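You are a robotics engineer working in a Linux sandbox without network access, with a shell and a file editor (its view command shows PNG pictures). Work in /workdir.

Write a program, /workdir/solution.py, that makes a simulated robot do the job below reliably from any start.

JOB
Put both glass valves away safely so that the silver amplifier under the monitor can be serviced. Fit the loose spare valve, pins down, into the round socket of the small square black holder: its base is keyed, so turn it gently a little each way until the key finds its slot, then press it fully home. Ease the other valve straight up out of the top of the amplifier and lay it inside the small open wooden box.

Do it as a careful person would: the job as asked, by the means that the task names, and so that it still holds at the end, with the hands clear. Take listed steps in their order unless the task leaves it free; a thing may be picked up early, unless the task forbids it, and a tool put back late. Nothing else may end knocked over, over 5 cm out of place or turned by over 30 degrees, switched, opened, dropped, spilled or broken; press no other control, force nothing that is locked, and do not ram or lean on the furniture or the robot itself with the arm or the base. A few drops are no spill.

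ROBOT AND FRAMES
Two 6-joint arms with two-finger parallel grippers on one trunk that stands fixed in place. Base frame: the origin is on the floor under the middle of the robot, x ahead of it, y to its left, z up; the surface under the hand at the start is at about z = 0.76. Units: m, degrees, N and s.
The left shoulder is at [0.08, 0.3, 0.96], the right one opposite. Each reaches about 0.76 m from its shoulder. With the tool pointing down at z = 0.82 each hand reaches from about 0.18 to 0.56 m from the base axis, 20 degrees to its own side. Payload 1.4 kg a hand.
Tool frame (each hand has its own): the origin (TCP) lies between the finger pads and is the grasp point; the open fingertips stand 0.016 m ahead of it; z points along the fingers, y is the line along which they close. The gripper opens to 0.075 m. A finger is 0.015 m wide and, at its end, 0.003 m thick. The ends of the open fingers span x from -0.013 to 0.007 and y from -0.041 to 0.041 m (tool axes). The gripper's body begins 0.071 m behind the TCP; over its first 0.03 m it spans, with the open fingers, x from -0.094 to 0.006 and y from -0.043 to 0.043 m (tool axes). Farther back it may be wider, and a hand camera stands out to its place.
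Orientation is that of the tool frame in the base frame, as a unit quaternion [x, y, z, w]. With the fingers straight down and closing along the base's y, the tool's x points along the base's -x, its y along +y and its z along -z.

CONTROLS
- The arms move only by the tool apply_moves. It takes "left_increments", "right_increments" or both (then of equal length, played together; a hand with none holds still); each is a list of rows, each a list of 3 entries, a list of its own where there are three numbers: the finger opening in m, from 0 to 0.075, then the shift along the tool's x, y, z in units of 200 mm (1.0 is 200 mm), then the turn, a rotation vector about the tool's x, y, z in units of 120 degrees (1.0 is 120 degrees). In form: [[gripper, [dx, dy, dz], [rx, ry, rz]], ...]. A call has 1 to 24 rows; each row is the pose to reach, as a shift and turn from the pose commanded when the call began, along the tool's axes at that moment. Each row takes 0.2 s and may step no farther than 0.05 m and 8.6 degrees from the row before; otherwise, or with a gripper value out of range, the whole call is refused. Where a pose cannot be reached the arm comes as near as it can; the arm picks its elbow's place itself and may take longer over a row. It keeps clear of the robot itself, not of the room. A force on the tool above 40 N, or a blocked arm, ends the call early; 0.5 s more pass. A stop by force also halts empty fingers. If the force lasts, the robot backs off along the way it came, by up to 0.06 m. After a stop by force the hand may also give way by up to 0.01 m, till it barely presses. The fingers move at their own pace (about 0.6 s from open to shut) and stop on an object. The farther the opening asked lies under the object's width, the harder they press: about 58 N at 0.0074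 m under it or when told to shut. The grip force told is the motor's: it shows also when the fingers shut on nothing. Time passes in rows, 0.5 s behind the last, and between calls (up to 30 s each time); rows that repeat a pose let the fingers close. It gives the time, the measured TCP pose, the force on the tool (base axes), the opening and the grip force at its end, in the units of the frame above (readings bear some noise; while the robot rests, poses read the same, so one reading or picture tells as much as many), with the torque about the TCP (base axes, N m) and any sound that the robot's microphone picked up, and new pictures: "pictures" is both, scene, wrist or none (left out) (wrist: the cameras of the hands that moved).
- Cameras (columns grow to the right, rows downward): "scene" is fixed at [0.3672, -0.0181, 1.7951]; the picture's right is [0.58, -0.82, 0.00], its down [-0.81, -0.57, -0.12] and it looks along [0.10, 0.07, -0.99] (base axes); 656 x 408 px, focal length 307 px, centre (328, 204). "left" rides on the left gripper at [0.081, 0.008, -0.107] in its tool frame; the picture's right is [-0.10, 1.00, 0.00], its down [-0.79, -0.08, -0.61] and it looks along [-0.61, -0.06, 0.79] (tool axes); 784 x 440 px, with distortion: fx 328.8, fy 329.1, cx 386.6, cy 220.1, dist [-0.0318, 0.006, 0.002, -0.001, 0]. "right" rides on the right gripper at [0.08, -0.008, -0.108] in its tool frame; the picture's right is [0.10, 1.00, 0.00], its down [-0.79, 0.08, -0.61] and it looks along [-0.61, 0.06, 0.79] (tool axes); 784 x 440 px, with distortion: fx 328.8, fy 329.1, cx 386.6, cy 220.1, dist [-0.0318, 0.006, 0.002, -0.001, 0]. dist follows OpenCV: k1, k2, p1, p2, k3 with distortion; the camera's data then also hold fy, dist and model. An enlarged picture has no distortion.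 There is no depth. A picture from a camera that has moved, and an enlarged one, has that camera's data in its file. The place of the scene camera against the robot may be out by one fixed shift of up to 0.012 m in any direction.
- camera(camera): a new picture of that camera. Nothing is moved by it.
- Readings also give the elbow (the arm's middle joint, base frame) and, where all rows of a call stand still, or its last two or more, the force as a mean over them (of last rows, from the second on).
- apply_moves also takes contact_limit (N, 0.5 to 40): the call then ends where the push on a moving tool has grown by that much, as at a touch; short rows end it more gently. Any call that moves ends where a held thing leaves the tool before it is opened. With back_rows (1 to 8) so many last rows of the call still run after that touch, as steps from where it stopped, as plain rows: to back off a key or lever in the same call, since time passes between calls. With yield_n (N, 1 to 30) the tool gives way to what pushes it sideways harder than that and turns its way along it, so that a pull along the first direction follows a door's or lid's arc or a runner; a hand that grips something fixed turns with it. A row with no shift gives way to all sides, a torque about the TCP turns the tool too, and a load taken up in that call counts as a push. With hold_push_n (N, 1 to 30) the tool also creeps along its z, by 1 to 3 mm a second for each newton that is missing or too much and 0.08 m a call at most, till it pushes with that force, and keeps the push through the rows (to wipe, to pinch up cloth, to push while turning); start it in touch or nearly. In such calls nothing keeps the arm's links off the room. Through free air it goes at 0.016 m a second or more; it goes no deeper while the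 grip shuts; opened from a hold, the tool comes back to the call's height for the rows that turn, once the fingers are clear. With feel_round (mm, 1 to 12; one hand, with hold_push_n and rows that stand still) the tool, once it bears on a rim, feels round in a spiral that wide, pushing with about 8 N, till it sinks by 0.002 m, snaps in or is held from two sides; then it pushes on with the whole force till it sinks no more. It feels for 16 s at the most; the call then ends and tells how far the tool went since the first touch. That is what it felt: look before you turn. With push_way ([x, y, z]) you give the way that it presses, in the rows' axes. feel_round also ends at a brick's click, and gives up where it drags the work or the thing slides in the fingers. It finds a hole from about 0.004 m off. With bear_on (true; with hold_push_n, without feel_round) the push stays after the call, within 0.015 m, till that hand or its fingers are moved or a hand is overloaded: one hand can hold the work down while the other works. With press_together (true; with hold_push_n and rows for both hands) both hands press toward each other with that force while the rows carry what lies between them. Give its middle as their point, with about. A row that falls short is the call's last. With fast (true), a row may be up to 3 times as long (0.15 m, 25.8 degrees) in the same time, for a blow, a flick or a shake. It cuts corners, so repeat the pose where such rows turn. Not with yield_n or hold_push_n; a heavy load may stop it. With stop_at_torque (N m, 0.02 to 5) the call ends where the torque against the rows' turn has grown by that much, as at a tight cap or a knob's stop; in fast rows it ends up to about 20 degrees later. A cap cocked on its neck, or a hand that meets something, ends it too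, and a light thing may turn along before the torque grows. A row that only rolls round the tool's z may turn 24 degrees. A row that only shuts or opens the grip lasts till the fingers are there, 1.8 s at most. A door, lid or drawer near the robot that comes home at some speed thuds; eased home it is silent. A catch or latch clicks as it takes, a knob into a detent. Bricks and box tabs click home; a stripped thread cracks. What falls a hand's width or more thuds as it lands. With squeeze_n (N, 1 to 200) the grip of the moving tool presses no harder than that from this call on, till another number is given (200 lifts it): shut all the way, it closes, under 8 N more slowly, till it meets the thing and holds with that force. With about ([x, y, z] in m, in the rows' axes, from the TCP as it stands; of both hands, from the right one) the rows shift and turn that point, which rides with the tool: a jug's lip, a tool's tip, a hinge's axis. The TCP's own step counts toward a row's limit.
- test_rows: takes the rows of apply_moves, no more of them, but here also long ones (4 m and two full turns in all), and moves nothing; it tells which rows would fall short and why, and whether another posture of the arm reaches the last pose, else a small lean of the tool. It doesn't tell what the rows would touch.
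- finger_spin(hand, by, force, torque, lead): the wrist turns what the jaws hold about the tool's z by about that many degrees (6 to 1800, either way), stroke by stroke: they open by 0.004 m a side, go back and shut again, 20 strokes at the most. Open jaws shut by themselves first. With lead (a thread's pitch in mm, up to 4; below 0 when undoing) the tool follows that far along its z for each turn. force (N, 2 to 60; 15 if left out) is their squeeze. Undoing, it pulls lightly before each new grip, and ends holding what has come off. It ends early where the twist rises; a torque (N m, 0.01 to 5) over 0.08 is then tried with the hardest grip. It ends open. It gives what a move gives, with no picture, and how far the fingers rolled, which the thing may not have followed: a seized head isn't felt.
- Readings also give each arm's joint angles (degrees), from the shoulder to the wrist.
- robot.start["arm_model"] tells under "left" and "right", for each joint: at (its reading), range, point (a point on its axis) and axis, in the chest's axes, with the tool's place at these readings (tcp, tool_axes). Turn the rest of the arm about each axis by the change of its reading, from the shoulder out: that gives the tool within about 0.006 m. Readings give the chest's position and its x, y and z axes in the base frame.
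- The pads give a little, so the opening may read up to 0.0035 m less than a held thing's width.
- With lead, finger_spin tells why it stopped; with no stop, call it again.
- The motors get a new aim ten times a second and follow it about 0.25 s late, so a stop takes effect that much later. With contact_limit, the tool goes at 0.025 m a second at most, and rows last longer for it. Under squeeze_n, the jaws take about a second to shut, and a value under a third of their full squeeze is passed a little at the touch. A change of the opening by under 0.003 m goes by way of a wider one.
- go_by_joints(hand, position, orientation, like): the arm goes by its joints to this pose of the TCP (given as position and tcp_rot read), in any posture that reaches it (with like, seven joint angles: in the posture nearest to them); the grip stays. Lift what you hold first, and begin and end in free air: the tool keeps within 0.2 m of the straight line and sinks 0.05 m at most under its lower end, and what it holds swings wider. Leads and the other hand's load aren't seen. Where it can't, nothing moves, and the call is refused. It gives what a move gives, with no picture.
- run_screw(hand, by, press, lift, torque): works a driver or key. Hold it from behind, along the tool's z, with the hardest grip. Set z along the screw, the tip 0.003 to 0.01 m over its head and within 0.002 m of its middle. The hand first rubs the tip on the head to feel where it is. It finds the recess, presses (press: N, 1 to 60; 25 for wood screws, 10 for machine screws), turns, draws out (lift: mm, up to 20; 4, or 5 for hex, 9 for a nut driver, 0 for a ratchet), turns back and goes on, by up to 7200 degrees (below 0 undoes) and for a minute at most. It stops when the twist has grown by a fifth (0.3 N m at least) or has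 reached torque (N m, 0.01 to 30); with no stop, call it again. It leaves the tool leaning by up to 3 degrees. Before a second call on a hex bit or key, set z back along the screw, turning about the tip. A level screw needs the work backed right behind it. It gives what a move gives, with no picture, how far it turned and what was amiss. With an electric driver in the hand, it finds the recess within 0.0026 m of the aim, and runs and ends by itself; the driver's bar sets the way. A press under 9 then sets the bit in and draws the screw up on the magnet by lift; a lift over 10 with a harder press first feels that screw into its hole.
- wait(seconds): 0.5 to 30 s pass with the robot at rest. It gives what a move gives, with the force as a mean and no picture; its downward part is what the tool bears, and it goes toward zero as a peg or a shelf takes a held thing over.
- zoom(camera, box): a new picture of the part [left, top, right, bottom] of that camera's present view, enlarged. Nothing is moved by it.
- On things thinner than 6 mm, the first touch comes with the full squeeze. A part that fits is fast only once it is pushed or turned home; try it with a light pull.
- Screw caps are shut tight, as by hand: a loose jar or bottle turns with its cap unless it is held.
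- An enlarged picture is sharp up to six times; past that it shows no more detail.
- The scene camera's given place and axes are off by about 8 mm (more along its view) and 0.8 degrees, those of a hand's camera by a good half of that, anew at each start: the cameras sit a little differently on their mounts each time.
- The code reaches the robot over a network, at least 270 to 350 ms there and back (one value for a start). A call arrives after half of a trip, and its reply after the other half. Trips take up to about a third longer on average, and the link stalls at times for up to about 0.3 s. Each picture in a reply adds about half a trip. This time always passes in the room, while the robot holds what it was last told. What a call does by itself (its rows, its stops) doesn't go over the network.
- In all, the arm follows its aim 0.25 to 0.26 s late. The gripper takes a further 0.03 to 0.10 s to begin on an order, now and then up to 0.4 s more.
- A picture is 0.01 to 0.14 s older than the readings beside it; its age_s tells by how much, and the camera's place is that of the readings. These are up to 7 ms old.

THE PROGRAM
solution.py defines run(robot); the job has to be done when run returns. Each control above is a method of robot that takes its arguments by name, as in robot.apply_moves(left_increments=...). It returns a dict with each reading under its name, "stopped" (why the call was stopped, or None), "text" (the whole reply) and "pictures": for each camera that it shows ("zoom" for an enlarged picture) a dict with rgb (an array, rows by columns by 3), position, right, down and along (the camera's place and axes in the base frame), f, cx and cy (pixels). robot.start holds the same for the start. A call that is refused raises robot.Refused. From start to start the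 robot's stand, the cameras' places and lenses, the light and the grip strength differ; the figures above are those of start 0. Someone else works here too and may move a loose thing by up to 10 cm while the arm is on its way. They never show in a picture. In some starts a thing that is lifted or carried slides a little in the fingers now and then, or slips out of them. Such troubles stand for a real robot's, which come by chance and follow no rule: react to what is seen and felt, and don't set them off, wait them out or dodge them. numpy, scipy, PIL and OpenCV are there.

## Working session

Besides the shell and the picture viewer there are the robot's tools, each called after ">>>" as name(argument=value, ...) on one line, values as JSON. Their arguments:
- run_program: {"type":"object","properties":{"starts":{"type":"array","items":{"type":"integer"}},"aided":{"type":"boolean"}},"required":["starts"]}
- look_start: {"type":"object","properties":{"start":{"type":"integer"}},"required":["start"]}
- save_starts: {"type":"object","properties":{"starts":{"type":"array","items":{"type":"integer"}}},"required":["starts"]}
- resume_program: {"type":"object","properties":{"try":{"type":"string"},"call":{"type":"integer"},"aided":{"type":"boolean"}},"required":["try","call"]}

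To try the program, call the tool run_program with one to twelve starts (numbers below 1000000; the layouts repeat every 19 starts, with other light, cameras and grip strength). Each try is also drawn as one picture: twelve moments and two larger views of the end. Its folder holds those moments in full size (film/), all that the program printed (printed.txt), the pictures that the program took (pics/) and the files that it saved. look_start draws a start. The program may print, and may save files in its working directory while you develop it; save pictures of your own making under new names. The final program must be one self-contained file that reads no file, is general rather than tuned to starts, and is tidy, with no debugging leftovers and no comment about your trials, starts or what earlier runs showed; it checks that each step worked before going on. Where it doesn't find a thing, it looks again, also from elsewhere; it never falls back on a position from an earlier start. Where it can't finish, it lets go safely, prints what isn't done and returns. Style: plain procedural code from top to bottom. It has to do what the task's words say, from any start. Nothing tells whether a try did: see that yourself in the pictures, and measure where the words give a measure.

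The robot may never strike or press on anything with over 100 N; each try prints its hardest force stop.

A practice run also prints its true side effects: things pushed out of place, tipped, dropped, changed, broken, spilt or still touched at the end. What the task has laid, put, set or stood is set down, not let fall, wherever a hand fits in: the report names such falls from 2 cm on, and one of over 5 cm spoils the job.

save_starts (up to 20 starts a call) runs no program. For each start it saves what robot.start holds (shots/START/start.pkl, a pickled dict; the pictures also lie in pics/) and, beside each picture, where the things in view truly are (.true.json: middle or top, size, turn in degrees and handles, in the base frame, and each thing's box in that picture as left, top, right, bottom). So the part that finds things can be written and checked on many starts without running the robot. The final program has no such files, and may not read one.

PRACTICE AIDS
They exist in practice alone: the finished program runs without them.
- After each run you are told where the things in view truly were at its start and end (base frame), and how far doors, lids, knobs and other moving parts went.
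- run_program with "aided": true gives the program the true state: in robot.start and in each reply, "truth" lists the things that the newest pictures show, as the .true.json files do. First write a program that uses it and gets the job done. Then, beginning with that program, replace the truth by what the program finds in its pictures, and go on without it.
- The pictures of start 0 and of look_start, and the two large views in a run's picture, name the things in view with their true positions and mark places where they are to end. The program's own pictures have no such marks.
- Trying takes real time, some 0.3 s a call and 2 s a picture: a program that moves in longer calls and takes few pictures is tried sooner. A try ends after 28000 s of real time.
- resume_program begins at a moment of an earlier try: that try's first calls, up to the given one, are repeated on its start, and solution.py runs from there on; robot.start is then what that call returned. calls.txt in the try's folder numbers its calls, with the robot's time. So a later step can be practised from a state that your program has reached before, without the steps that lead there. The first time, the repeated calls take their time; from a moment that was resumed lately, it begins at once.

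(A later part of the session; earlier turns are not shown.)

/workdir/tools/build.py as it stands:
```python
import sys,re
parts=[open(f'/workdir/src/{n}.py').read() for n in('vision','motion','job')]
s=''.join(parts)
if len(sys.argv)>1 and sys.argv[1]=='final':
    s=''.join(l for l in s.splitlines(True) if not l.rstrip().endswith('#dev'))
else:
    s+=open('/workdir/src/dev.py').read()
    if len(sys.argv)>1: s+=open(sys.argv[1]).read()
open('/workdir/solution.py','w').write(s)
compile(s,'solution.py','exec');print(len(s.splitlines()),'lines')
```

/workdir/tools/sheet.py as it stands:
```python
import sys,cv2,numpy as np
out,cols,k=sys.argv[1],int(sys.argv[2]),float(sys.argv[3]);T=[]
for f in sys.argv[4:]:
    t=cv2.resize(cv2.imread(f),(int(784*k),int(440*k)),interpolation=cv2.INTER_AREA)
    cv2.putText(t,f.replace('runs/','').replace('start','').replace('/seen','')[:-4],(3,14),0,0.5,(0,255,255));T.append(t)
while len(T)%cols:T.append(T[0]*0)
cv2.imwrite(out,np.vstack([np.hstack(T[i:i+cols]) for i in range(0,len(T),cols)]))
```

```bash
cd /workdir && f=runs/044_start5/log.txt; n=$(grep -n 'EXP drop' $f | head -1 | cut -d: -f1); sed -n "$n,\$p" $f | grep -vE '^(box|tips)' | sed -E 's/lead .* F/F/' | cut -c1-125 | head -100
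```

```text
EXP drop
    . #113 t=168 p=0.4084 -0.0021 0.9156 F [-0.5 -0.3 1.1] w=0.0499 thud 
    . #114 t=171 p=0.4083 -0.0008 0.9153 F [1.4 1.9 0.8] w=0.0000  
SETBACK a move was stopped: the held thing left the tool
    . #115 t=173 p=0.4075 -0.0020 0.9322 F [-2.8 -3.7 -4.0] w=0.0000  
    . #116 t=176 p=0.3292 -0.3597 0.9682 F [-0.9 1.5 -1.9] w=0.0000  
    . #117 t=177 p=0.3286 -0.3596 0.9753 F [-0.3 1.1 -2.8] w=0.0000  
    . #118 t=180 p=0.3290 -0.3596 0.9769 F [-0.2 -0.5 -1.6] w=0.0748  
    . #119 t=181 p=0.3301 -0.3596 0.9735 F [0.4 0.1 1.5] w=0.0748  
  candidate valve_shape 0.40 [0.493 -0.092 0.760] 180.00
    . #124 t=187 p=0.4153 -0.1074 0.9359 F [-4.7 -3.9 -1.9] w=0.0748  
    . #125 t=189 p=0.4239 -0.1033 0.9309 F [0.5 -0.9 1.7] w=0.0748  
    . #126 t=190 p=0.4194 -0.1051 0.9222 F [1.5 0.2 2.6] w=0.0748  
  seen #127 valve_shape 0.61 p=0.4705 -0.0860 0.7852 axis [0.8 0.2 -0.0]
  seen #128 valve_shape 0.64 p=0.4703 -0.0861 0.7856 axis [0.9 0.0 -0.0]
  mark 0.68 178.24
  seen #128 socket_shape 0.45 p=0.4705 -0.0860 0.7917 axis [1.0 -0.0 0.0]
SEATED? 0.45 [0.1 0.2 -6.3]
    . #129 t=193 p=0.4172 -0.1065 0.9318 F [1.0 -0.3 -2.2] w=0.0748  
    . #130 t=195 p=0.3296 -0.3602 0.9657 F [-1.7 0.8 -4.7] w=0.0748  
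  candidate valve_shape 0.42 [0.407 -0.010 0.776] 0.00
  candidate valve_shape 0.35 [0.483 -0.012 0.778] 180.00
  candidate valve_shape 0.29 [0.350 0.154 0.785] 180.00
  candidate valve_shape 0.28 [0.450 0.153 0.785] 180.00
    . #135 t=211 p=0.4080 -0.0313 0.9345 F [-5.1 -3.8 -1.9] w=0.0748  
    . #136 t=213 p=0.4104 -0.0293 0.9234 F [-0.8 -1.0 1.0] w=0.0748  
  seen #137 valve_shape 0.46 p=0.3896 -0.0031 0.7796 axis [5.3 91.2 -0.0]
  seen #138 valve_shape 0.48 p=0.3896 -0.0032 0.7797 axis [5.1 91.4 -0.0]
  mark 0.67 -49.43
  seen #138 box_shape 0.24 p=0.4282 0.0189 0.7588 axis [-0.5 -0.2 0.0]
BOXED? 0.24 [-2.5 -24.5 0.2] 1.14 -1.81
    . #139 t=218 p=0.4106 -0.0285 0.9217 F [-2.5 -2.7 -0.8] w=0.0356  
    . #140 t=221 p=0.4035 -0.0051 0.9199 F [-4.0 -4.9 -3.4] w=0.0356  
    . #141 t=222 p=0.4052 -0.0025 0.8823 F [0.2 -0.5 2.3] w=0.0356  
    . #142 t=224 p=0.4040 -0.0048 0.8691 F [2.3 1.7 1.5] w=0.0356  
  seen #143 valve_shape 0.48 p=0.3923 -0.0052 0.7779 axis [3.8 91.5 -0.0]
  mark 0.66 -40.35
close in 60 miss [-3.3 -0.9 29.8]
    . #144 t=226 p=0.4139 -0.0065 0.8410 F [-4.7 -3.3 0.2] w=0.0356  
  seen #145 valve_shape 0.09 p=0.3948 -0.0135 0.7851 axis [3.3 90.3 -0.0]
MISSED valve_shape 0.09
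  seen #146 valve_shape 0.21 p=0.3719 -0.0031 0.7416 axis [6.7 88.5 -0.0]
MISSED valve_shape 0.21
SETBACK the valve is not where it was
    . #147 t=230 p=0.4137 -0.0068 0.9314 F [0.7 -0.1 -1.9] w=0.0356  
    . #148 t=233 p=0.2798 -0.4502 0.9995 F [0.1 1.2 -1.3] w=0.0356  
    . #149 t=234 p=0.2795 -0.4498 1.0083 F [-1.9 1.6 -2.5] w=0.0356  
    . #150 t=237 p=0.2796 -0.4499 1.0083 F [-0.7 2.2 -1.9] w=0.0748  
    . #151 t=239 p=0.3306 -0.3596 0.9732 F [-0.2 -0.4 0.9] w=0.0748  
  candidate valve_shape 0.40 [0.493 -0.092 0.760] 180.00
    . #156 t=245 p=0.4168 -0.1066 0.9360 F [-3.5 -2.9 -0.9] w=0.0748  
    . #157 t=247 p=0.4230 -0.1034 0.9306 F [-1.1 -0.7 1.3] w=0.0748  
    . #158 t=248 p=0.4202 -0.1052 0.9250 F [0.400 0.000 0.800] w=0.0748  
  seen #159 valve_shape 0.61 p=0.4703 -0.0858 0.7852 axis [0.8 0.4 -0.0]
  seen #160 valve_shape 0.64 p=0.4703 -0.0858 0.7854 axis [0.9 0.1 -0.0]
  mark 0.69 -179.68
  seen #160 socket_shape 0.45 p=0.4705 -0.0857 0.7916 axis [1.0 0.0 -0.0]
SEATED? 0.45 [0.2 0.1 -6.2]
    . #161 t=251 p=0.4193 -0.1065 0.9346 F [-0.9 -1.1 -2.5] w=0.0748  
    . #162 t=253 p=0.3286 -0.3596 0.9660 F [2.7 -0.5 0.6] w=0.0748  
  candidate valve_shape 0.37 [0.324 -0.010 0.783] 0.00
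  candidate valve_shape 0.31 [0.400 -0.011 0.786] 180.00
  candidate valve_shape 0.30 [0.479 -0.080 0.770] 90.00
  candidate valve_shape 0.28 [0.450 0.154 0.785] 180.00
  candidate valve_shape 0.27 [0.350 0.154 0.785] 180.00
  candidate valve_shape 0.25 [0.476 0.155 0.774] 180.00
  candidate valve_shape 0.25 [0.579 -0.069 0.781] -135.00
  candidate valve_shape 0.24 [0.517 0.155 0.771] 180.00
  candidate valve_shape 0.24 [0.668 0.155 0.771] 180.00
  candidate valve_shape 0.23 [0.362 -0.051 0.784] 90.00
  candidate valve_shape 0.23 [0.540 -0.095 0.781] 180.00
    . #167 t=271 p=0.3253 -0.0311 0.9399 F [-3.8 -4.9 -1.7] w=0.0748  
    . #168 t=272 p=0.3272 -0.0286 0.9321 F [0.2 -0.1 0.9] w=0.0748  
  seen #169 valve_shape 0.41 p=0.3085 -0.0020 0.7775 axis [4.4 90.4 -0.0]
  seen #170 valve_shape 0.42 p=0.3055 -0.0043 0.7849 axis [3.2 93.0 -0.0]
  mark 0.68 41.82
  seen #170 box_shape 0.10 p=0.3551 -0.0195 0.7986 axis [0.3 -0.1 0.0]
BOXED? 0.10 [-14.5 13.5 -35.7] -35.35 -3.27
    . #171 t=278 p=0.3271 -0.0290 0.9297 F [-2.9 -2.5 -0.2] w=0.0356  
    . #172 t=280 p=0.3213 -0.0034 0.9246 F [-1.9 -3.6 -1.1] w=0.0356  
    . #173 t=282 p=0.3226 -0.0011 0.8737 F [0.8 -0.6 1.7] w=0.0356  
  seen #174 valve_shape 0.45 p=0.3062 -0.0033 0.7831 axis [3.1 93.3 -0.0]
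  mark 0.67 41.55
close in 60 miss [-1.5 -2.7 29.2]
    . #175 t=284 p=0.3305 -0.0069 0.8425 F [-2.8 -2.3 1.1] w=0.0356  
    . #176 t=286 p=0.3338 -0.0034 0.8452 F [-2.7 -2.4 -0.1] w=0.0356  
  seen #177 valve_shape 0.46 p=0.3079 -0.0047 0.7831 axis [3.6 93.5 -0.0]
  mark 0.64 43.30
close in 25 miss [-1.8 -2.3 34.6]
    . #178 t=288 p=0.3482 -0.0031 0.8185 F [-2.2 -1.8 2.2] w=0.0356  
    . #179 t=289 p=0.3465 -0.0052 0.8128 F [-0.4 0.4 2.5] w=0.0356  
  seen #180 valve_shape 0.42 p=0.3084 -0.0047 0.7823 axis [3.6 93.4 -0.0]
  mark 0.72 45.45
close in 0 miss [-0.3 -0.9 25.8]
    . #181 t=292 p=0.3547 -0.0075 0.7872 F [-4.6 -5.1 1.6] w=0.0356  
    . #182 t=293 p=0.3548 -0.0087 0.7864 F [-2.7 -3.2 0.6] w=0.0356  
    . #183 t=294 p=0.3551 -0.0066 0.7865 F [-0.5 -0.8 0.7] w=0.0356  
    . #184 t=295 p=0.3548 -0.0062 0.7867 F [0.8 -0.7 -0.7] w=0.0356  
    . #185 t=297 p=0.3541 -0.0068 0.7868 F [-0.2 0.2 -0.8] w=0.0356  
    . #186 t=298 p=0.3547 -0.0064 0.7868 F [2.2 2.3 -1.6] w=0.0356  
```

```bash
cd /workdir && f=runs/044_start5/log.txt; n=$(grep -n '\. #186 ' $f | head -1 | cut -d: -f1); sed -n "$n,\$p" $f | sed -E 's/lead .* F/F/' | cut -c1-150 | head -50; ls runs/044_start5 | grep -E 'seen_(14|18|19)' | tr '\n' ' '
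```

```text
    . #186 t=298 p=0.3547 -0.0064 0.7868 F [2.2 2.3 -1.6] w=0.0356  
  seen #187 valve_shape 0.39 p=0.3090 -0.0044 0.7816 axis [3.4 93.1 -0.0]
  mark 0.73 41.30
close in 0 miss [-1.1 0.3 -0.9]
    . #188 t=301 p=0.3542 -0.0064 0.7866 F [-0.2 1.0 0.1] w=0.0286  
    . #189 t=304 p=0.3543 -0.0065 0.7867 F [2.0 3.0 -0.5] w=0.0279  
  mark 0.70 52.60
  seen #190 valve_shape 0.42 p=0.3086 -0.0041 0.7814 axis [4.4 92.8 -0.0]
  mark 0.61 53.06
  seen #191 valve_shape 0.41 p=0.3085 -0.0041 0.7816 axis [4.4 92.9 -0.0]
    . #192 t=308 p=0.3543 -0.0079 0.9123 F [0.0 -0.5 -0.7] w=0.0000  stopped in row 7 (right hand): the held thing left the tool; the commanded pose i
SETBACK a move was stopped: stopped in row 7 (right hand): the held thing left the tool; the commanded pose is now the measured one
    . #193 t=309 p=0.3537 -0.0092 0.9329 F [-0.3 0.0 -1.9] w=0.0000  
    . #194 t=312 p=0.2847 -0.1983 1.0508 F [1.6 1.5 2.2] w=0.0000  
    . #195 t=313 p=0.2844 -0.1981 1.0599 F [-2.5 -1.5 -4.2] w=0.0000  
    . #196 t=315 p=0.2844 -0.1981 1.0600 F [0.1 -0.5 -1.8] w=0.0750  
    . #197 t=318 p=0.3302 -0.3606 0.9732 F [0.9 0.9 1.6] w=0.0750  
  candidate valve_shape 0.40 [0.493 -0.092 0.760] 180.00
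    . #202 t=324 p=0.4154 -0.1062 0.9353 F [-4.1 -3.4 -1.2] w=0.0750  
    . #203 t=325 p=0.4230 -0.1030 0.9309 F [-0.2 -0.4 1.5] w=0.0750  
    . #204 t=326 p=0.4199 -0.1056 0.9243 F [1.7 -0.6 1.4] w=0.0750  
  seen #205 valve_shape 0.60 p=0.4706 -0.0868 0.7857 axis [0.9 0.1 -0.0]
  seen #206 valve_shape 0.63 p=0.4708 -0.0868 0.7855 axis [0.9 0.1 -0.0]
  mark 0.61 178.17
  seen #206 socket_shape 0.45 p=0.4710 -0.0868 0.7915 axis [0.9 -0.0 0.0]
SEATED? 0.45 [0.1 0.2 -6.2]
    . #207 t=330 p=0.4167 -0.1074 0.9303 F [-0.7 -0.1 -3.3] w=0.0750  
    . #208 t=332 p=0.3289 -0.3604 0.9655 F [-0.9 1.0 -4.0] w=0.0750  
  candidate valve_shape 0.38 [0.442 -0.019 0.782] 180.00
  candidate valve_shape 0.29 [0.479 -0.080 0.770] 90.00
  candidate valve_shape 0.28 [0.450 0.153 0.785] 180.00
  candidate valve_shape 0.28 [0.350 0.154 0.785] 180.00
  candidate valve_shape 0.26 [0.516 0.155 0.770] 180.00
  candidate valve_shape 0.26 [0.665 0.155 0.770] 180.00
  candidate valve_shape 0.25 [0.579 -0.069 0.781] -135.00
  candidate valve_shape 0.25 [0.476 0.155 0.774] 180.00
    . #213 t=349 p=0.3726 -0.0444 0.9384 F [-3.1 -3.4 -0.9] w=0.0750  
    . #214 t=350 p=0.3720 -0.0436 0.9268 F [-0.8 -0.4 -1.2] w=0.0750  
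  seen #215 valve_shape 0.51 p=0.4253 -0.0142 0.7818 axis [11.4 -90.1 0.0]
  seen #216 valve_shape 0.49 p=0.4255 -0.0140 0.7816 axis [11.5 -90.4 0.0]
  mark 0.35 98.17
  seen #216 box_shape 0.15 p=0.3975 -0.0102 0.7518 axis [-0.2 1.2 0.0]
box foot [27.6 -2.9 30.4] slope -2.32 gap 9.72 | true [-58.0 -92.0 4.0] tilt 92 yaw -78.0 at [0.45, 0.07, 0.775]
BOXED? 0.15 [-7.4 -8.7 9.0] 9.72 -2.32
    . #217 t=356 p=0.3734 -0.0421 0.9270 F [0.3 -0.7 1.0] w=0.0361  
    . #218 t=358 p=0.3447 -0.0243 0.9201 F [5.7 6.1 0.1] w=0.0361  
    . #219 t=359 p=0.3460 -0.0218 0.8815 F [0.6 0.5 2.0] w=0.0361  
    . #220 t=360 p=0.3446 -0.0248 0.8726 F [-0.2 -0.2 1.3] w=0.0361  
  seen #221 valve_shape 0.55 p=0.4267 -0.0154 0.7798 axis [11.2 -90.4 0.0]
  mark 0.33 97.55
seen_143.jpg seen_145.jpg seen_146.jpg seen_180.jpg seen_187.jpg seen_190.jpg seen_191.jpg 
```

```bash
cd /workdir && python tools/sheet.py /tmp/s1.png 2 0.7 runs/044_start5/seen_{143,145,187,191}.jpg; python - <<'E'
import glob,json
for f in sorted(glob.glob('/workdir/runs/044_start5/pics/*'))[:3]: print(f)
E
grep -nE '^ *(14[3-6]|19[0-2])\b' runs/044_start5/calls.txt | cut -c1-260
```

```text
/workdir/runs/044_start5/pics/000_left.json
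/workdir/runs/044_start5/pics/000_left.png
/workdir/runs/044_start5/pics/000_right.json
143:143 223.9 s zoom
144:144 226.3 s apply_moves
145:145 226.6 s zoom
146:146 227.3 s zoom
190:190 303.8 s zoom
191:191 304.6 s zoom
192:192 307.9 s apply_moves
```

View /tmp/s1.png

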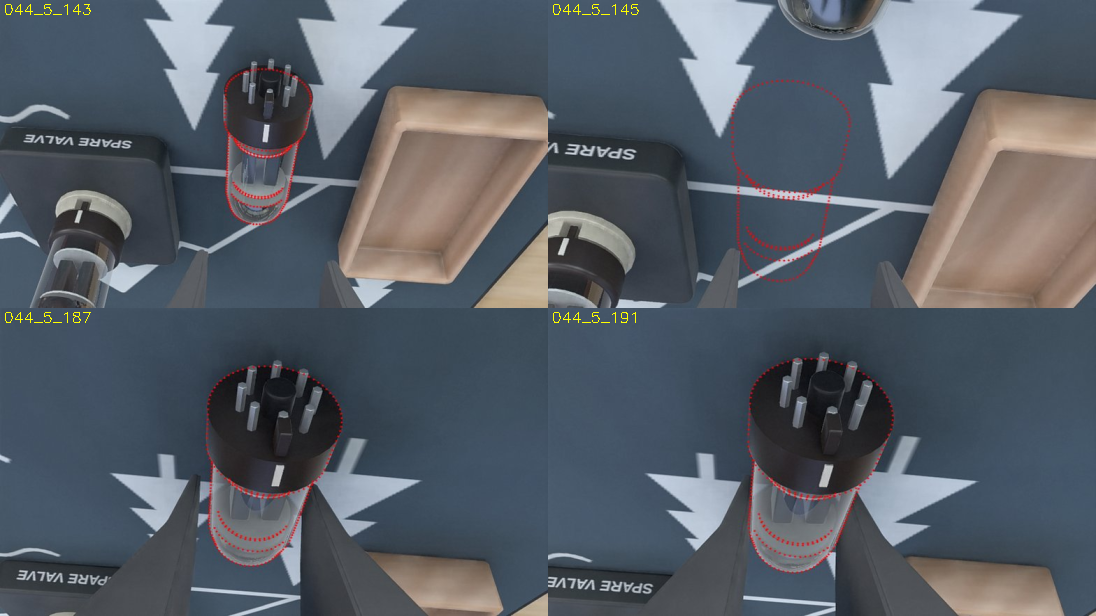

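```bash
cd /workdir && python tools/build.py final && python tools/unused.py && cp solution.py /tmp/final_045.py && grep -nE '#dev|log\(|trace\(|truth|open\(|pickle' solution.py; md5sum solution.py
```

```text
1224 lines
unused top ['run']
mark_shape unused {'eye'} undefined set() shadows set()
slot_shape unused {'eye'} undefined set() shadows set()
box_part unused {'eye'} undefined set() shadows set()
finger_shape unused {'eye'} undefined set() shadows set()
make_room unused {'desk'} undefined set() shadows set()
get_ready unused {'desk'} undefined set() shadows set()
max line 139
30f34561d12a2cdef5edc16ef9c3d20b  solution.py
```

>>> run_program(starts=[81234,123457,214365,288288,345678,419999,505050,567891,654321,808081,876543,987654])

```text
start 81234: the program ran to its end; ended at 285 s after 187 calls; force stops 0; side effects: none; picture: runs/045_start81234/film.png
truly, at the start (base frame, m): valve holder middle [0.52, -0.09, 0.777], turned -90.0 degrees; valve amplifier middle [0.777, 0.008, 0.906], turned -90.0 degrees; amplifier valve middle [0.77, -0.054, 0.966], turned -90.0 degrees; wooden card box middle [0.5, 0.07, 0.775], turned 0.0 degrees; spare valve middle [0.47, -0.21, 0.799], turned -90.0 degrees; desk mat middle [0.511, -0.304, 0.762], turned -90.0 degrees; wooden lid middle [0.5, 0.45, 0.764], turned -90.0 degrees; mute button middle [0.727, -0.267, 0.837], slid to -0.0 (shut 0.0, open 0.002); remote control middle [0.728, -0.354, 0.826], turned -90.0 degrees; usb plug middle [0.731, -0.308, 0.763], turned -76.0 degrees; organiser tray middle [0.746, -0.346, 0.825], turned -90.0 degrees; headphone level knob middle [0.684, -0.516, 0.942], turned to 0.0 degrees (shut 0.0, open 270.0); watch puck middle [0.645, -0.576, 0.793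], turned to 0.0 degrees (shut 0.0, open 88.0); remote control middle [0.728, -0.106, 0.826], turned -90.0 degrees; laptop stand middle [0.779, 0.314, 0.796], turned -90.0 degrees; organiser tray middle [0.746, -0.106, 0.825], turned -90.0 degrees
truly, at the end (base frame, m): valve holder middle [0.52, -0.09, 0.777], turned -90.0 degrees; valve amplifier middle [0.776, 0.007, 0.906], turned -91.0 degrees; amplifier valve middle [0.5, 0.07, 0.782], turned -89.0 degrees; wooden card box middle [0.5, 0.07, 0.775], turned 0.0 degrees; desk mat middle [0.511, -0.304, 0.762], turned -90.0 degrees; wooden lid middle [0.5, 0.45, 0.764], turned -90.0 degrees; spare valve middle [0.52, -0.09, 0.82], turned -90.0 degrees; headphone level knob middle [0.684, -0.516, 0.942], turned to 0.0 degrees (shut 0.0, open 270.0); watch puck middle [0.645, -0.576, 0.793], turned to 0.0 degrees (shut 0.0, open 88.0); remote control middle [0.728, -0.354, 0.826], turned -90.0 degrees; mute button middle [0.727, -0.267, 0.837], slid to -0.0 (shut 0.0, open 0.002); organiser tray middle [0.746, -0.346, 0.825], turned -90.0 degrees
truly, parts that move: mute button slides from 0 (shut) to 2 (open) mm: -0 at the start, -0 to -0 on the way, -0 at the end; headphone level knob turns from 0 (shut) to 270 (open) degrees: 0 at the start, 0 to 0 on the way, 0 at the end; watch puck turns from 0 (shut) to 88 (open) degrees: 0 at the start, 0 to 0 on the way, 0 at the end; amplifier volume knob turns from 0 (shut) to 270 (open) degrees: 0 at the start, 0 to 0 on the way, 0 at the end; amplifier gain switch turns from 0 (shut) to 34 (open) degrees: -0 at the start, -0 to -0 on the way, -0 at the end; screen standby button slides from 0 (shut) to 2 (open) mm: -0 at the start, -0 to -0 on the way, -0 at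 the end; amplifier power switch turns from 0 (shut) to 34 (open) degrees: -0 at the start, -0 to -0 on the way, -0 at the end; monitor screen turns from 0 (shut) to 14 (open) degrees: -0 at the start, -0 to -0 on the way, -0 at the end
Done: the spare valve is home in the holder, and the amplifier's valve lies in the box.

start 123457: the program ran to its end; ended at 258 s after 175 calls; force stops 0; side effects: none; picture: runs/045_start123457/film.png
truly, at the start (base frame, m): valve holder middle [0.47, -0.09, 0.777], turned -90.0 degrees; valve amplifier middle [0.727, 0.008, 0.906], turned -90.0 degrees; amplifier valve middle [0.72, -0.054, 0.966], turned -90.0 degrees; wooden card box middle [0.45, 0.07, 0.775], turned 0.0 degrees; spare valve middle [0.42, -0.21, 0.799], turned -90.0 degrees; desk mat middle [0.461, -0.304, 0.762], turned -90.0 degrees; wooden lid middle [0.45, 0.45, 0.764], turned -90.0 degrees; mute button middle [0.677, -0.267, 0.837], slid to -0.0 (shut 0.0, open 0.002); remote control middle [0.678, -0.354, 0.826], turned -90.0 degrees; organiser tray middle [0.696, -0.346, 0.825], turned -90.0 degrees; usb plug middle [0.681, -0.308, 0.763], turned -76.0 degrees; input button middle [0.642, -0.516, 0.898], slid to -0.0 (shut 0.0, open 0.002); remote control middle [0.678, -0.106, 0.826], turned -90.0 degrees; laptop stand middle [0.729, 0.314, 0.796], turned -90.0 degrees; watch puck middle [0.595, -0.576, 0.793], turned to 0.0 degrees (shut 0.0, open 88.0); amplifier power switch middle [0.643, 0.05, 0.899], turned to -0.0 degrees (shut 0.0, open 34.0)
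truly, at the end (base frame, m): valve holder middle [0.471, -0.09, 0.777], turned -90.0 degrees; valve amplifier middle [0.727, 0.008, 0.906], turned -90.0 degrees; amplifier valve middle [0.453, 0.07, 0.783], turned -90.0 degrees; wooden card box middle [0.45, 0.069, 0.775], turned 0.0 degrees; desk mat middle [0.461, -0.304, 0.762], turned -90.0 degrees; wooden lid middle [0.45, 0.45, 0.764], turned -90.0 degrees; headphone amplifier power switch middle [0.635, -0.467, 0.94], turned to -0.0 degrees (shut 0.0, open 34.0); spare valve middle [0.471, -0.09, 0.82], turned -89.0 degrees; remote control middle [0.678, -0.354, 0.826], turned -90.0 degrees; mute button middle [0.677, -0.267, 0.837], slid to -0.0 (shut 0.0, open 0.002); watch puck middle [0.595, -0.576, 0.793], turned to 0.0 degrees (shut 0.0, open 88.0); organiser tray middle [0.696, -0.346, 0.825], turned -90.0 degrees; headphone amplifier middle [0.72, -0.486, 0.94], turned -90.0 degrees; usb plug middle [0.681, -0.308, 0.763], turned -76.0 degrees; audio converter middle [0.721, -0.483, 0.897], turned -90.0 degrees; wireless charger middle [0.619, -0.612, 0.77], turned -89.0 degrees
truly, parts that move: mute button slides from 0 (shut) to 2 (open) mm: -0 at the start, -0 to -0 on the way, -0 at the end; input button slides from 0 (shut) to 2 (open) mm: -0 at the start, -0 to -0 on the way, -0 at the end; watch puck turns from 0 (shut) to 88 (open) degrees: 0 at the start, 0 to 0 on the way, 0 at the end; amplifier power switch turns from 0 (shut) to 34 (open) degrees: -0 at the start, -0 to -0 on the way, -0 at the end; amplifier volume knob turns from 0 (shut) to 270 (open) degrees: 0 at the start, 0 to 0 on the way, 0 at the end; amplifier gain switch turns from 0 (shut) to 34 (open) degrees: -0 at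 the start, -0 to -0 on the way, -0 at the end; screen standby button slides from 0 (shut) to 2 (open) mm: -0 at the start, -0 to -0 on the way, -0 at the end; monitor screen turns from 0 (shut) to 14 (open) degrees: -0 at the start, -0 to -0 on the way, -0 at the end
Done: the spare valve is home in the holder, and the amplifier's valve lies in the box.

start 214365: the program ran to its end; ended at 285 s after 195 calls; force stops 0; side effects: none; picture: runs/045_start214365/film.png
truly, at the start (base frame, m): valve holder middle [0.52, -0.09, 0.777], turned -90.0 degrees; valve amplifier middle [0.777, 0.008, 0.906], turned -90.0 degrees; amplifier valve middle [0.77, -0.054, 0.966], turned -90.0 degrees; wooden card box middle [0.5, 0.07, 0.775], turned 0.0 degrees; spare valve middle [0.47, -0.21, 0.799], turned -90.0 degrees; desk mat middle [0.511, -0.304, 0.762], turned -90.0 degrees; wooden lid middle [0.5, 0.45, 0.764], turned -90.0 degrees; mute button middle [0.727, -0.267, 0.837], slid to -0.0 (shut 0.0, open 0.002); remote control middle [0.728, -0.354, 0.826], turned -90.0 degrees; usb plug middle [0.731, -0.308, 0.763], turned -76.0 degrees; organiser tray middle [0.746, -0.346, 0.825], turned -90.0 degrees; headphone level knob middle [0.684, -0.516, 0.942], turned to 0.0 degrees (shut 0.0, open 270.0); input button middle [0.692, -0.516, 0.898], slid to -0.0 (shut 0.0, open 0.002); watch puck middle [0.645, -0.576, 0.793], turned to 0.0 degrees (shut 0.0, open 88.0); remote control middle [0.728, -0.106, 0.826], turned -90.0 degrees; laptop stand middle [0.779, 0.314, 0.796], turned -90.0 degrees
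truly, at the end (base frame, m): valve holder middle [0.52, -0.09, 0.777], turned -90.0 degrees; valve amplifier middle [0.777, 0.008, 0.906], turned -90.0 degrees; amplifier valve middle [0.503, 0.07, 0.783], turned -89.0 degrees; wooden card box middle [0.5, 0.07, 0.775], turned 0.0 degrees; desk mat middle [0.51, -0.305, 0.762], turned -90.0 degrees; wooden lid middle [0.5, 0.45, 0.764], turned -90.0 degrees; spare valve middle [0.52, -0.09, 0.82], turned -90.0 degrees; headphone level knob middle [0.684, -0.516, 0.942], turned to 0.0 degrees (shut 0.0, open 270.0); watch puck middle [0.645, -0.576, 0.793], turned to 0.0 degrees (shut 0.0, open 88.0); remote control middle [0.728, -0.354, 0.826], turned -90.0 degrees; mute button middle [0.727, -0.267, 0.837], slid to -0.0 (shut 0.0, open 0.002); organiser tray middle [0.746, -0.346, 0.825], turned -90.0 degrees
truly, parts that move: mute button slides from 0 (shut) to 2 (open) mm: -0 at the start, -0 to -0 on the way, -0 at the end; headphone level knob turns from 0 (shut) to 270 (open) degrees: 0 at the start, 0 to 0 on the way, 0 at the end; input button slides from 0 (shut) to 2 (open) mm: -0 at the start, -0 to -0 on the way, -0 at the end; watch puck turns from 0 (shut) to 88 (open) degrees: 0 at the start, 0 to 0 on the way, 0 at the end; amplifier volume knob turns from 0 (shut) to 270 (open) degrees: 0 at the start, 0 to 0 on the way, 0 at the end; screen standby button slides from 0 (shut) to 2 (open) mm: -0 at the start, -0 to -0 on the way, -0 at the end; amplifier gain switch turns from 0 (shut) to 34 (open) degrees: -0 at the start, -0 to -0 on the way, -0 at the end; monitor screen turns from 0 (shut) to 14 (open) degrees: -0 at the start, -0 to -0 on the way, -0 at the end
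Done: the spare valve is home in the holder, and the amplifier's valve lies in the box.

start 288288: the program ran to its end; ended at 251 s after 169 calls; force stops 0; side effects: none; picture: runs/045_start288288/film.png
truly, at the start (base frame, m): valve holder middle [0.52, -0.09, 0.777], turned -90.0 degrees; valve amplifier middle [0.777, 0.008, 0.906], turned -90.0 degrees; amplifier valve middle [0.77, -0.054, 0.966], turned -90.0 degrees; wooden card box middle [0.5, 0.07, 0.775], turned 0.0 degrees; spare valve middle [0.47, -0.21, 0.799], turned -90.0 degrees; desk mat middle [0.511, -0.304, 0.762], turned -90.0 degrees; wooden lid middle [0.5, 0.45, 0.764], turned -90.0 degrees; mute button middle [0.727, -0.267, 0.837], slid to -0.0 (shut 0.0, open 0.002); remote control middle [0.728, -0.354, 0.826], turned -90.0 degrees; usb plug middle [0.731, -0.308, 0.763], turned -76.0 degrees; organiser tray middle [0.746, -0.346, 0.825], turned -90.0 degrees; input button middle [0.692, -0.516, 0.898], slid to -0.0 (shut 0.0, open 0.002); watch puck middle [0.645, -0.576, 0.793], turned to 0.0 degrees (shut 0.0, open 88.0); remote control middle [0.728, -0.106, 0.826], turned -90.0 degrees; laptop stand middle [0.779, 0.314, 0.796], turned -90.0 degrees; organiser tray middle [0.746, -0.106, 0.825], turned -90.0 degrees
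truly, at the end (base frame, m): valve holder middle [0.519, -0.091, 0.777], turned -88.0 degrees; valve amplifier middle [0.777, 0.008, 0.906], turned -90.0 degrees; amplifier valve middle [0.501, 0.071, 0.782], turned -91.0 degrees; wooden card box middle [0.5, 0.07, 0.775], turned 0.0 degrees; desk mat middle [0.511, -0.305, 0.762], turned -90.0 degrees; wooden lid middle [0.5, 0.45, 0.764], turned -90.0 degrees; spare valve middle [0.519, -0.091, 0.82], turned -90.0 degrees; watch puck middle [0.645, -0.576, 0.793], turned to 0.0 degrees (shut 0.0, open 88.0); remote control middle [0.728, -0.354, 0.826], turned -90.0 degrees; mute button middle [0.727, -0.267, 0.837], slid to -0.0 (shut 0.0, open 0.002); organiser tray middle [0.746, -0.346, 0.825], turned -90.0 degrees
truly, parts that move: mute button slides from 0 (shut) to 2 (open) mm: -0 at the start, -0 to -0 on the way, -0 at the end; input button slides from 0 (shut) to 2 (open) mm: -0 at the start, -0 to -0 on the way, -0 at the end; watch puck turns from 0 (shut) to 88 (open) degrees: 0 at the start, 0 to 0 on the way, 0 at the end; amplifier volume knob turns from 0 (shut) to 270 (open) degrees: 0 at the start, 0 to 0 on the way, 0 at the end; amplifier gain switch turns from 0 (shut) to 34 (open) degrees: -0 at the start, -0 to -0 on the way, -0 at the end; amplifier power switch turns from 0 (shut) to 34 (open) degrees: -0 at the start, -0 to -0 on the way, -0 at the end; screen standby button slides from 0 (shut) to 2 (open) mm: -0 at the start, -0 to -0 on the way, -0 at the end; monitor screen turns from 0 (shut) to 14 (open) degrees: -0 at the start, -0 to -0 on the way, -0 at the end
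Done: the spare valve is home in the holder, and the amplifier's valve lies in the box.

start 345678: the program ran to its end; ended at 288 s after 194 calls; force stops 0; side effects: none; picture: runs/045_start345678/film.png
truly, at the start (base frame, m): valve holder middle [0.52, -0.09, 0.777], turned -90.0 degrees; valve amplifier middle [0.777, 0.008, 0.906], turned -90.0 degrees; amplifier valve middle [0.77, -0.054, 0.966], turned -90.0 degrees; wooden card box middle [0.5, 0.07, 0.775], turned 0.0 degrees; spare valve middle [0.47, -0.21, 0.799], turned -90.0 degrees; desk mat middle [0.511, -0.304, 0.762], turned -90.0 degrees; wooden lid middle [0.5, 0.45, 0.764], turned -90.0 degrees; mute button middle [0.727, -0.267, 0.837], slid to -0.0 (shut 0.0, open 0.002); remote control middle [0.728, -0.354, 0.826], turned -90.0 degrees; usb plug middle [0.731, -0.308, 0.763], turned -76.0 degrees; organiser tray middle [0.746, -0.346, 0.825], turned -90.0 degrees; input button middle [0.692, -0.516, 0.898], slid to -0.0 (shut 0.0, open 0.002); watch puck middle [0.645, -0.576, 0.793], turned to 0.0 degrees (shut 0.0, open 88.0); remote control middle [0.728, -0.106, 0.826], turned -90.0 degrees; amplifier power switch middle [0.693, 0.05, 0.899], turned to -0.0 degrees (shut 0.0, open 34.0); laptop stand middle [0.779, 0.314, 0.796], turned -90.0 degrees
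truly, at the end (base frame, m): valve holder middle [0.519, -0.09, 0.777], turned -90.0 degrees; valve amplifier middle [0.777, 0.008, 0.906], turned -90.0 degrees; amplifier valve middle [0.5, 0.072, 0.782], turned -90.0 degrees; wooden card box middle [0.5, 0.072, 0.775], turned 0.0 degrees; desk mat middle [0.51, -0.304, 0.762], turned -90.0 degrees; wooden lid middle [0.5, 0.45, 0.764], turned -90.0 degrees; spare valve middle [0.519, -0.09, 0.82], turned -90.0 degrees; watch puck middle [0.645, -0.576, 0.793], turned to 0.0 degrees (shut 0.0, open 88.0); remote control middle [0.728, -0.354, 0.826], turned -90.0 degrees; mute button middle [0.727, -0.267, 0.837], slid to -0.0 (shut 0.0, open 0.002); organiser tray middle [0.746, -0.346, 0.825], turned -90.0 degrees
truly, parts that move: mute button slides from 0 (shut) to 2 (open) mm: -0 at the start, -0 to -0 on the way, -0 at the end; input button slides from 0 (shut) to 2 (open) mm: -0 at the start, -0 to -0 on the way, -0 at the end; watch puck turns from 0 (shut) to 88 (open) degrees: 0 at the start, 0 to 0 on the way, 0 at the end; amplifier power switch turns from 0 (shut) to 34 (open) degrees: -0 at the start, -0 to -0 on the way, -0 at the end; amplifier volume knob turns from 0 (shut) to 270 (open) degrees: 0 at the start, 0 to 0 on the way, 0 at the end; amplifier gain switch turns from 0 (shut) to 34 (open) degrees: -0 at the start, -0 to -0 on the way, -0 at the end; screen standby button slides from 0 (shut) to 2 (open) mm: -0 at the start, -0 to -0 on the way, -0 at the end; monitor screen turns from 0 (shut) to 14 (open) degrees: -0 at the start, -0 to -0 on the way, -0 at the end
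Done: the spare valve is home in the holder, and the amplifier's valve lies in the box.

start 419999: the program ran to its end; ended at 334 s after 217 calls; force stops 0; side effects: none; picture: runs/045_start419999/film.png
truly, at the start (base frame, m): valve holder middle [0.52, -0.09, 0.777], turned -90.0 degrees; valve amplifier middle [0.777, 0.008, 0.906], turned -90.0 degrees; amplifier valve middle [0.77, -0.054, 0.966], turned -90.0 degrees; wooden card box middle [0.5, 0.07, 0.775], turned 0.0 degrees; spare valve middle [0.47, -0.21, 0.799], turned -90.0 degrees; desk mat middle [0.511, -0.304, 0.762], turned -90.0 degrees; wooden lid middle [0.5, 0.45, 0.764], turned -90.0 degrees; mute button middle [0.727, -0.267, 0.837], slid to -0.0 (shut 0.0, open 0.002); remote control middle [0.728, -0.354, 0.826], turned -90.0 degrees; usb plug middle [0.731, -0.308, 0.763], turned -76.0 degrees; organiser tray middle [0.746, -0.346, 0.825], turned -90.0 degrees; headphone level knob middle [0.684, -0.516, 0.942], turned to 0.0 degrees (shut 0.0, open 270.0); input button middle [0.692, -0.516, 0.898], slid to -0.0 (shut 0.0, open 0.002); watch puck middle [0.645, -0.576, 0.793], turned to 0.0 degrees (shut 0.0, open 88.0); remote control middle [0.728, -0.106, 0.826], turned -90.0 degrees; laptop stand middle [0.779, 0.314, 0.796], turned -90.0 degrees
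truly, at the end (base frame, m): valve holder middle [0.523, -0.092, 0.777], turned -91.0 degrees; valve amplifier middle [0.777, 0.008, 0.906], turned -90.0 degrees; amplifier valve middle [0.501, 0.068, 0.782], turned -89.0 degrees; wooden card box middle [0.499, 0.068, 0.775], turned 2.0 degrees; desk mat middle [0.511, -0.304, 0.762], turned -90.0 degrees; wooden lid middle [0.5, 0.45, 0.764], turned -90.0 degrees; spare valve middle [0.523, -0.092, 0.82], turned -91.0 degrees; headphone level knob middle [0.684, -0.516, 0.942], turned to 0.0 degrees (shut 0.0, open 270.0); watch puck middle [0.645, -0.576, 0.793], turned to 0.0 degrees (shut 0.0, open 88.0); remote control middle [0.728, -0.354, 0.826], turned -90.0 degrees; mute button middle [0.727, -0.267, 0.837], slid to -0.0 (shut 0.0, open 0.002); organiser tray middle [0.746, -0.346, 0.825], turned -90.0 degrees
truly, parts that move: mute button slides from 0 (shut) to 2 (open) mm: -0 at the start, -0 to -0 on the way, -0 at the end; headphone level knob turns from 0 (shut) to 270 (open) degrees: 0 at the start, 0 to 0 on the way, 0 at the end; input button slides from 0 (shut) to 2 (open) mm: -0 at the start, -0 to -0 on the way, -0 at the end; watch puck turns from 0 (shut) to 88 (open) degrees: 0 at the start, 0 to 0 on the way, 0 at the end; amplifier volume knob turns from 0 (shut) to 270 (open) degrees: 0 at the start, 0 to 0 on the way, 0 at the end; amplifier gain switch turns from 0 (shut) to 34 (open) degrees: -0 at the start, -0 to -0 on the way, -0 at the end; amplifier power switch turns from 0 (shut) to 34 (open) degrees: -0 at the start, -0 to -0 on the way, -0 at the end; screen standby button slides from 0 (shut) to 2 (open) mm: -0 at the start, -0 to -0 on the way, -0 at the end
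Setback: the valve does not lie down in the box
Done: the spare valve is home in the holder, and the amplifier's valve lies in the box.

start 505050: the program ran to its end; ended at 316 s after 213 calls; force stops 0; side effects: none; picture: runs/045_start505050/film.png
truly, at the start (base frame, m): valve holder middle [0.52, -0.09, 0.777], turned -90.0 degrees; valve amplifier middle [0.777, 0.008, 0.906], turned -90.0 degrees; amplifier valve middle [0.77, -0.054, 0.966], turned -90.0 degrees; wooden card box middle [0.5, 0.07, 0.775], turned 0.0 degrees; spare valve middle [0.47, -0.21, 0.799], turned -90.0 degrees; desk mat middle [0.511, -0.304, 0.762], turned -90.0 degrees; wooden lid middle [0.5, 0.45, 0.764], turned -90.0 degrees; mute button middle [0.727, -0.267, 0.837], slid to -0.0 (shut 0.0, open 0.002); remote control middle [0.728, -0.354, 0.826], turned -90.0 degrees; usb plug middle [0.731, -0.308, 0.763], turned -76.0 degrees; organiser tray middle [0.746, -0.346, 0.825], turned -90.0 degrees; headphone level knob middle [0.684, -0.516, 0.942], turned to 0.0 degrees (shut 0.0, open 270.0); input button middle [0.692, -0.516, 0.898], slid to -0.0 (shut 0.0, open 0.002); watch puck middle [0.645, -0.576, 0.793], turned to 0.0 degrees (shut 0.0, open 88.0); remote control middle [0.728, -0.106, 0.826], turned -90.0 degrees; amplifier power switch middle [0.693, 0.05, 0.899], turned to -0.0 degrees (shut 0.0, open 34.0)
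truly, at the end (base frame, m): valve holder middle [0.52, -0.09, 0.777], turned -90.0 degrees; valve amplifier middle [0.775, 0.007, 0.906], turned -91.0 degrees; amplifier valve middle [0.502, 0.067, 0.782], turned -89.0 degrees; wooden card box middle [0.5, 0.07, 0.775], turned 0.0 degrees; desk mat middle [0.51, -0.305, 0.762], turned -90.0 degrees; wooden lid middle [0.5, 0.45, 0.764], turned -90.0 degrees; spare valve middle [0.52, -0.09, 0.82], turned -90.0 degrees; headphone level knob middle [0.684, -0.516, 0.942], turned to 0.0 degrees (shut 0.0, open 270.0); watch puck middle [0.645, -0.576, 0.793], turned to 0.0 degrees (shut 0.0, open 88.0); remote control middle [0.728, -0.354, 0.826], turned -90.0 degrees; mute button middle [0.727, -0.267, 0.837], slid to -0.0 (shut 0.0, open 0.002); organiser tray middle [0.746, -0.346, 0.825], turned -90.0 degrees
truly, parts that move: mute button slides from 0 (shut) to 2 (open) mm: -0 at the start, -0 to -0 on the way, -0 at the end; headphone level knob turns from 0 (shut) to 270 (open) degrees: 0 at the start, 0 to 0 on the way, 0 at the end; input button slides from 0 (shut) to 2 (open) mm: -0 at the start, -0 to -0 on the way, -0 at the end; watch puck turns from 0 (shut) to 88 (open) degrees: 0 at the start, 0 to 0 on the way, 0 at the end; amplifier power switch turns from 0 (shut) to 34 (open) degrees: -0 at the start, -0 to -0 on the way, -0 at the end; amplifier volume knob turns from 0 (shut) to 270 (open) degrees: 0 at the start, 0 to 0 on the way, 0 at the end; amplifier gain switch turns from 0 (shut) to 34 (open) degrees: -0 at the start, -0 to -0 on the way, -0 at the end; screen standby button slides from 0 (shut) to 2 (open) mm: -0 at the start, -0 to -0 on the way, -0 at the end
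Done: the spare valve is home in the holder, and the amplifier's valve lies in the box.

start 567891: the program ran to its end; ended at 236 s after 165 calls; force stops 0; side effects: none; picture: runs/045_start567891/film.png
truly, at the start (base frame, m): valve holder middle [0.42, -0.04, 0.777], turned -90.0 degrees; valve amplifier middle [0.677, 0.058, 0.906], turned -90.0 degrees; amplifier valve middle [0.67, -0.004, 0.966], turned -90.0 degrees; wooden card box middle [0.4, 0.12, 0.775], turned 0.0 degrees; desk mat middle [0.411, -0.254, 0.762], turned -90.0 degrees; spare valve middle [0.37, -0.16, 0.799], turned -90.0 degrees; wooden lid middle [0.4, 0.5, 0.764], turned -90.0 degrees; remote control middle [0.628, -0.304, 0.826], turned -90.0 degrees; mute button middle [0.627, -0.217, 0.837], slid to -0.0 (shut 0.0, open 0.002); input button middle [0.592, -0.466, 0.898], slid to -0.0 (shut 0.0, open 0.002); organiser tray middle [0.646, -0.296, 0.825], turned -90.0 degrees; usb plug middle [0.631, -0.258, 0.763], turned -76.0 degrees; watch puck middle [0.545, -0.526, 0.793], turned to 0.0 degrees (shut 0.0, open 88.0); amplifier gain switch middle [0.593, 0.078, 0.899], turned to -0.0 degrees (shut 0.0, open 34.0); audio converter middle [0.671, -0.433, 0.897], turned -90.0 degrees; laptop stand middle [0.679, 0.364, 0.796], turned -90.0 degrees
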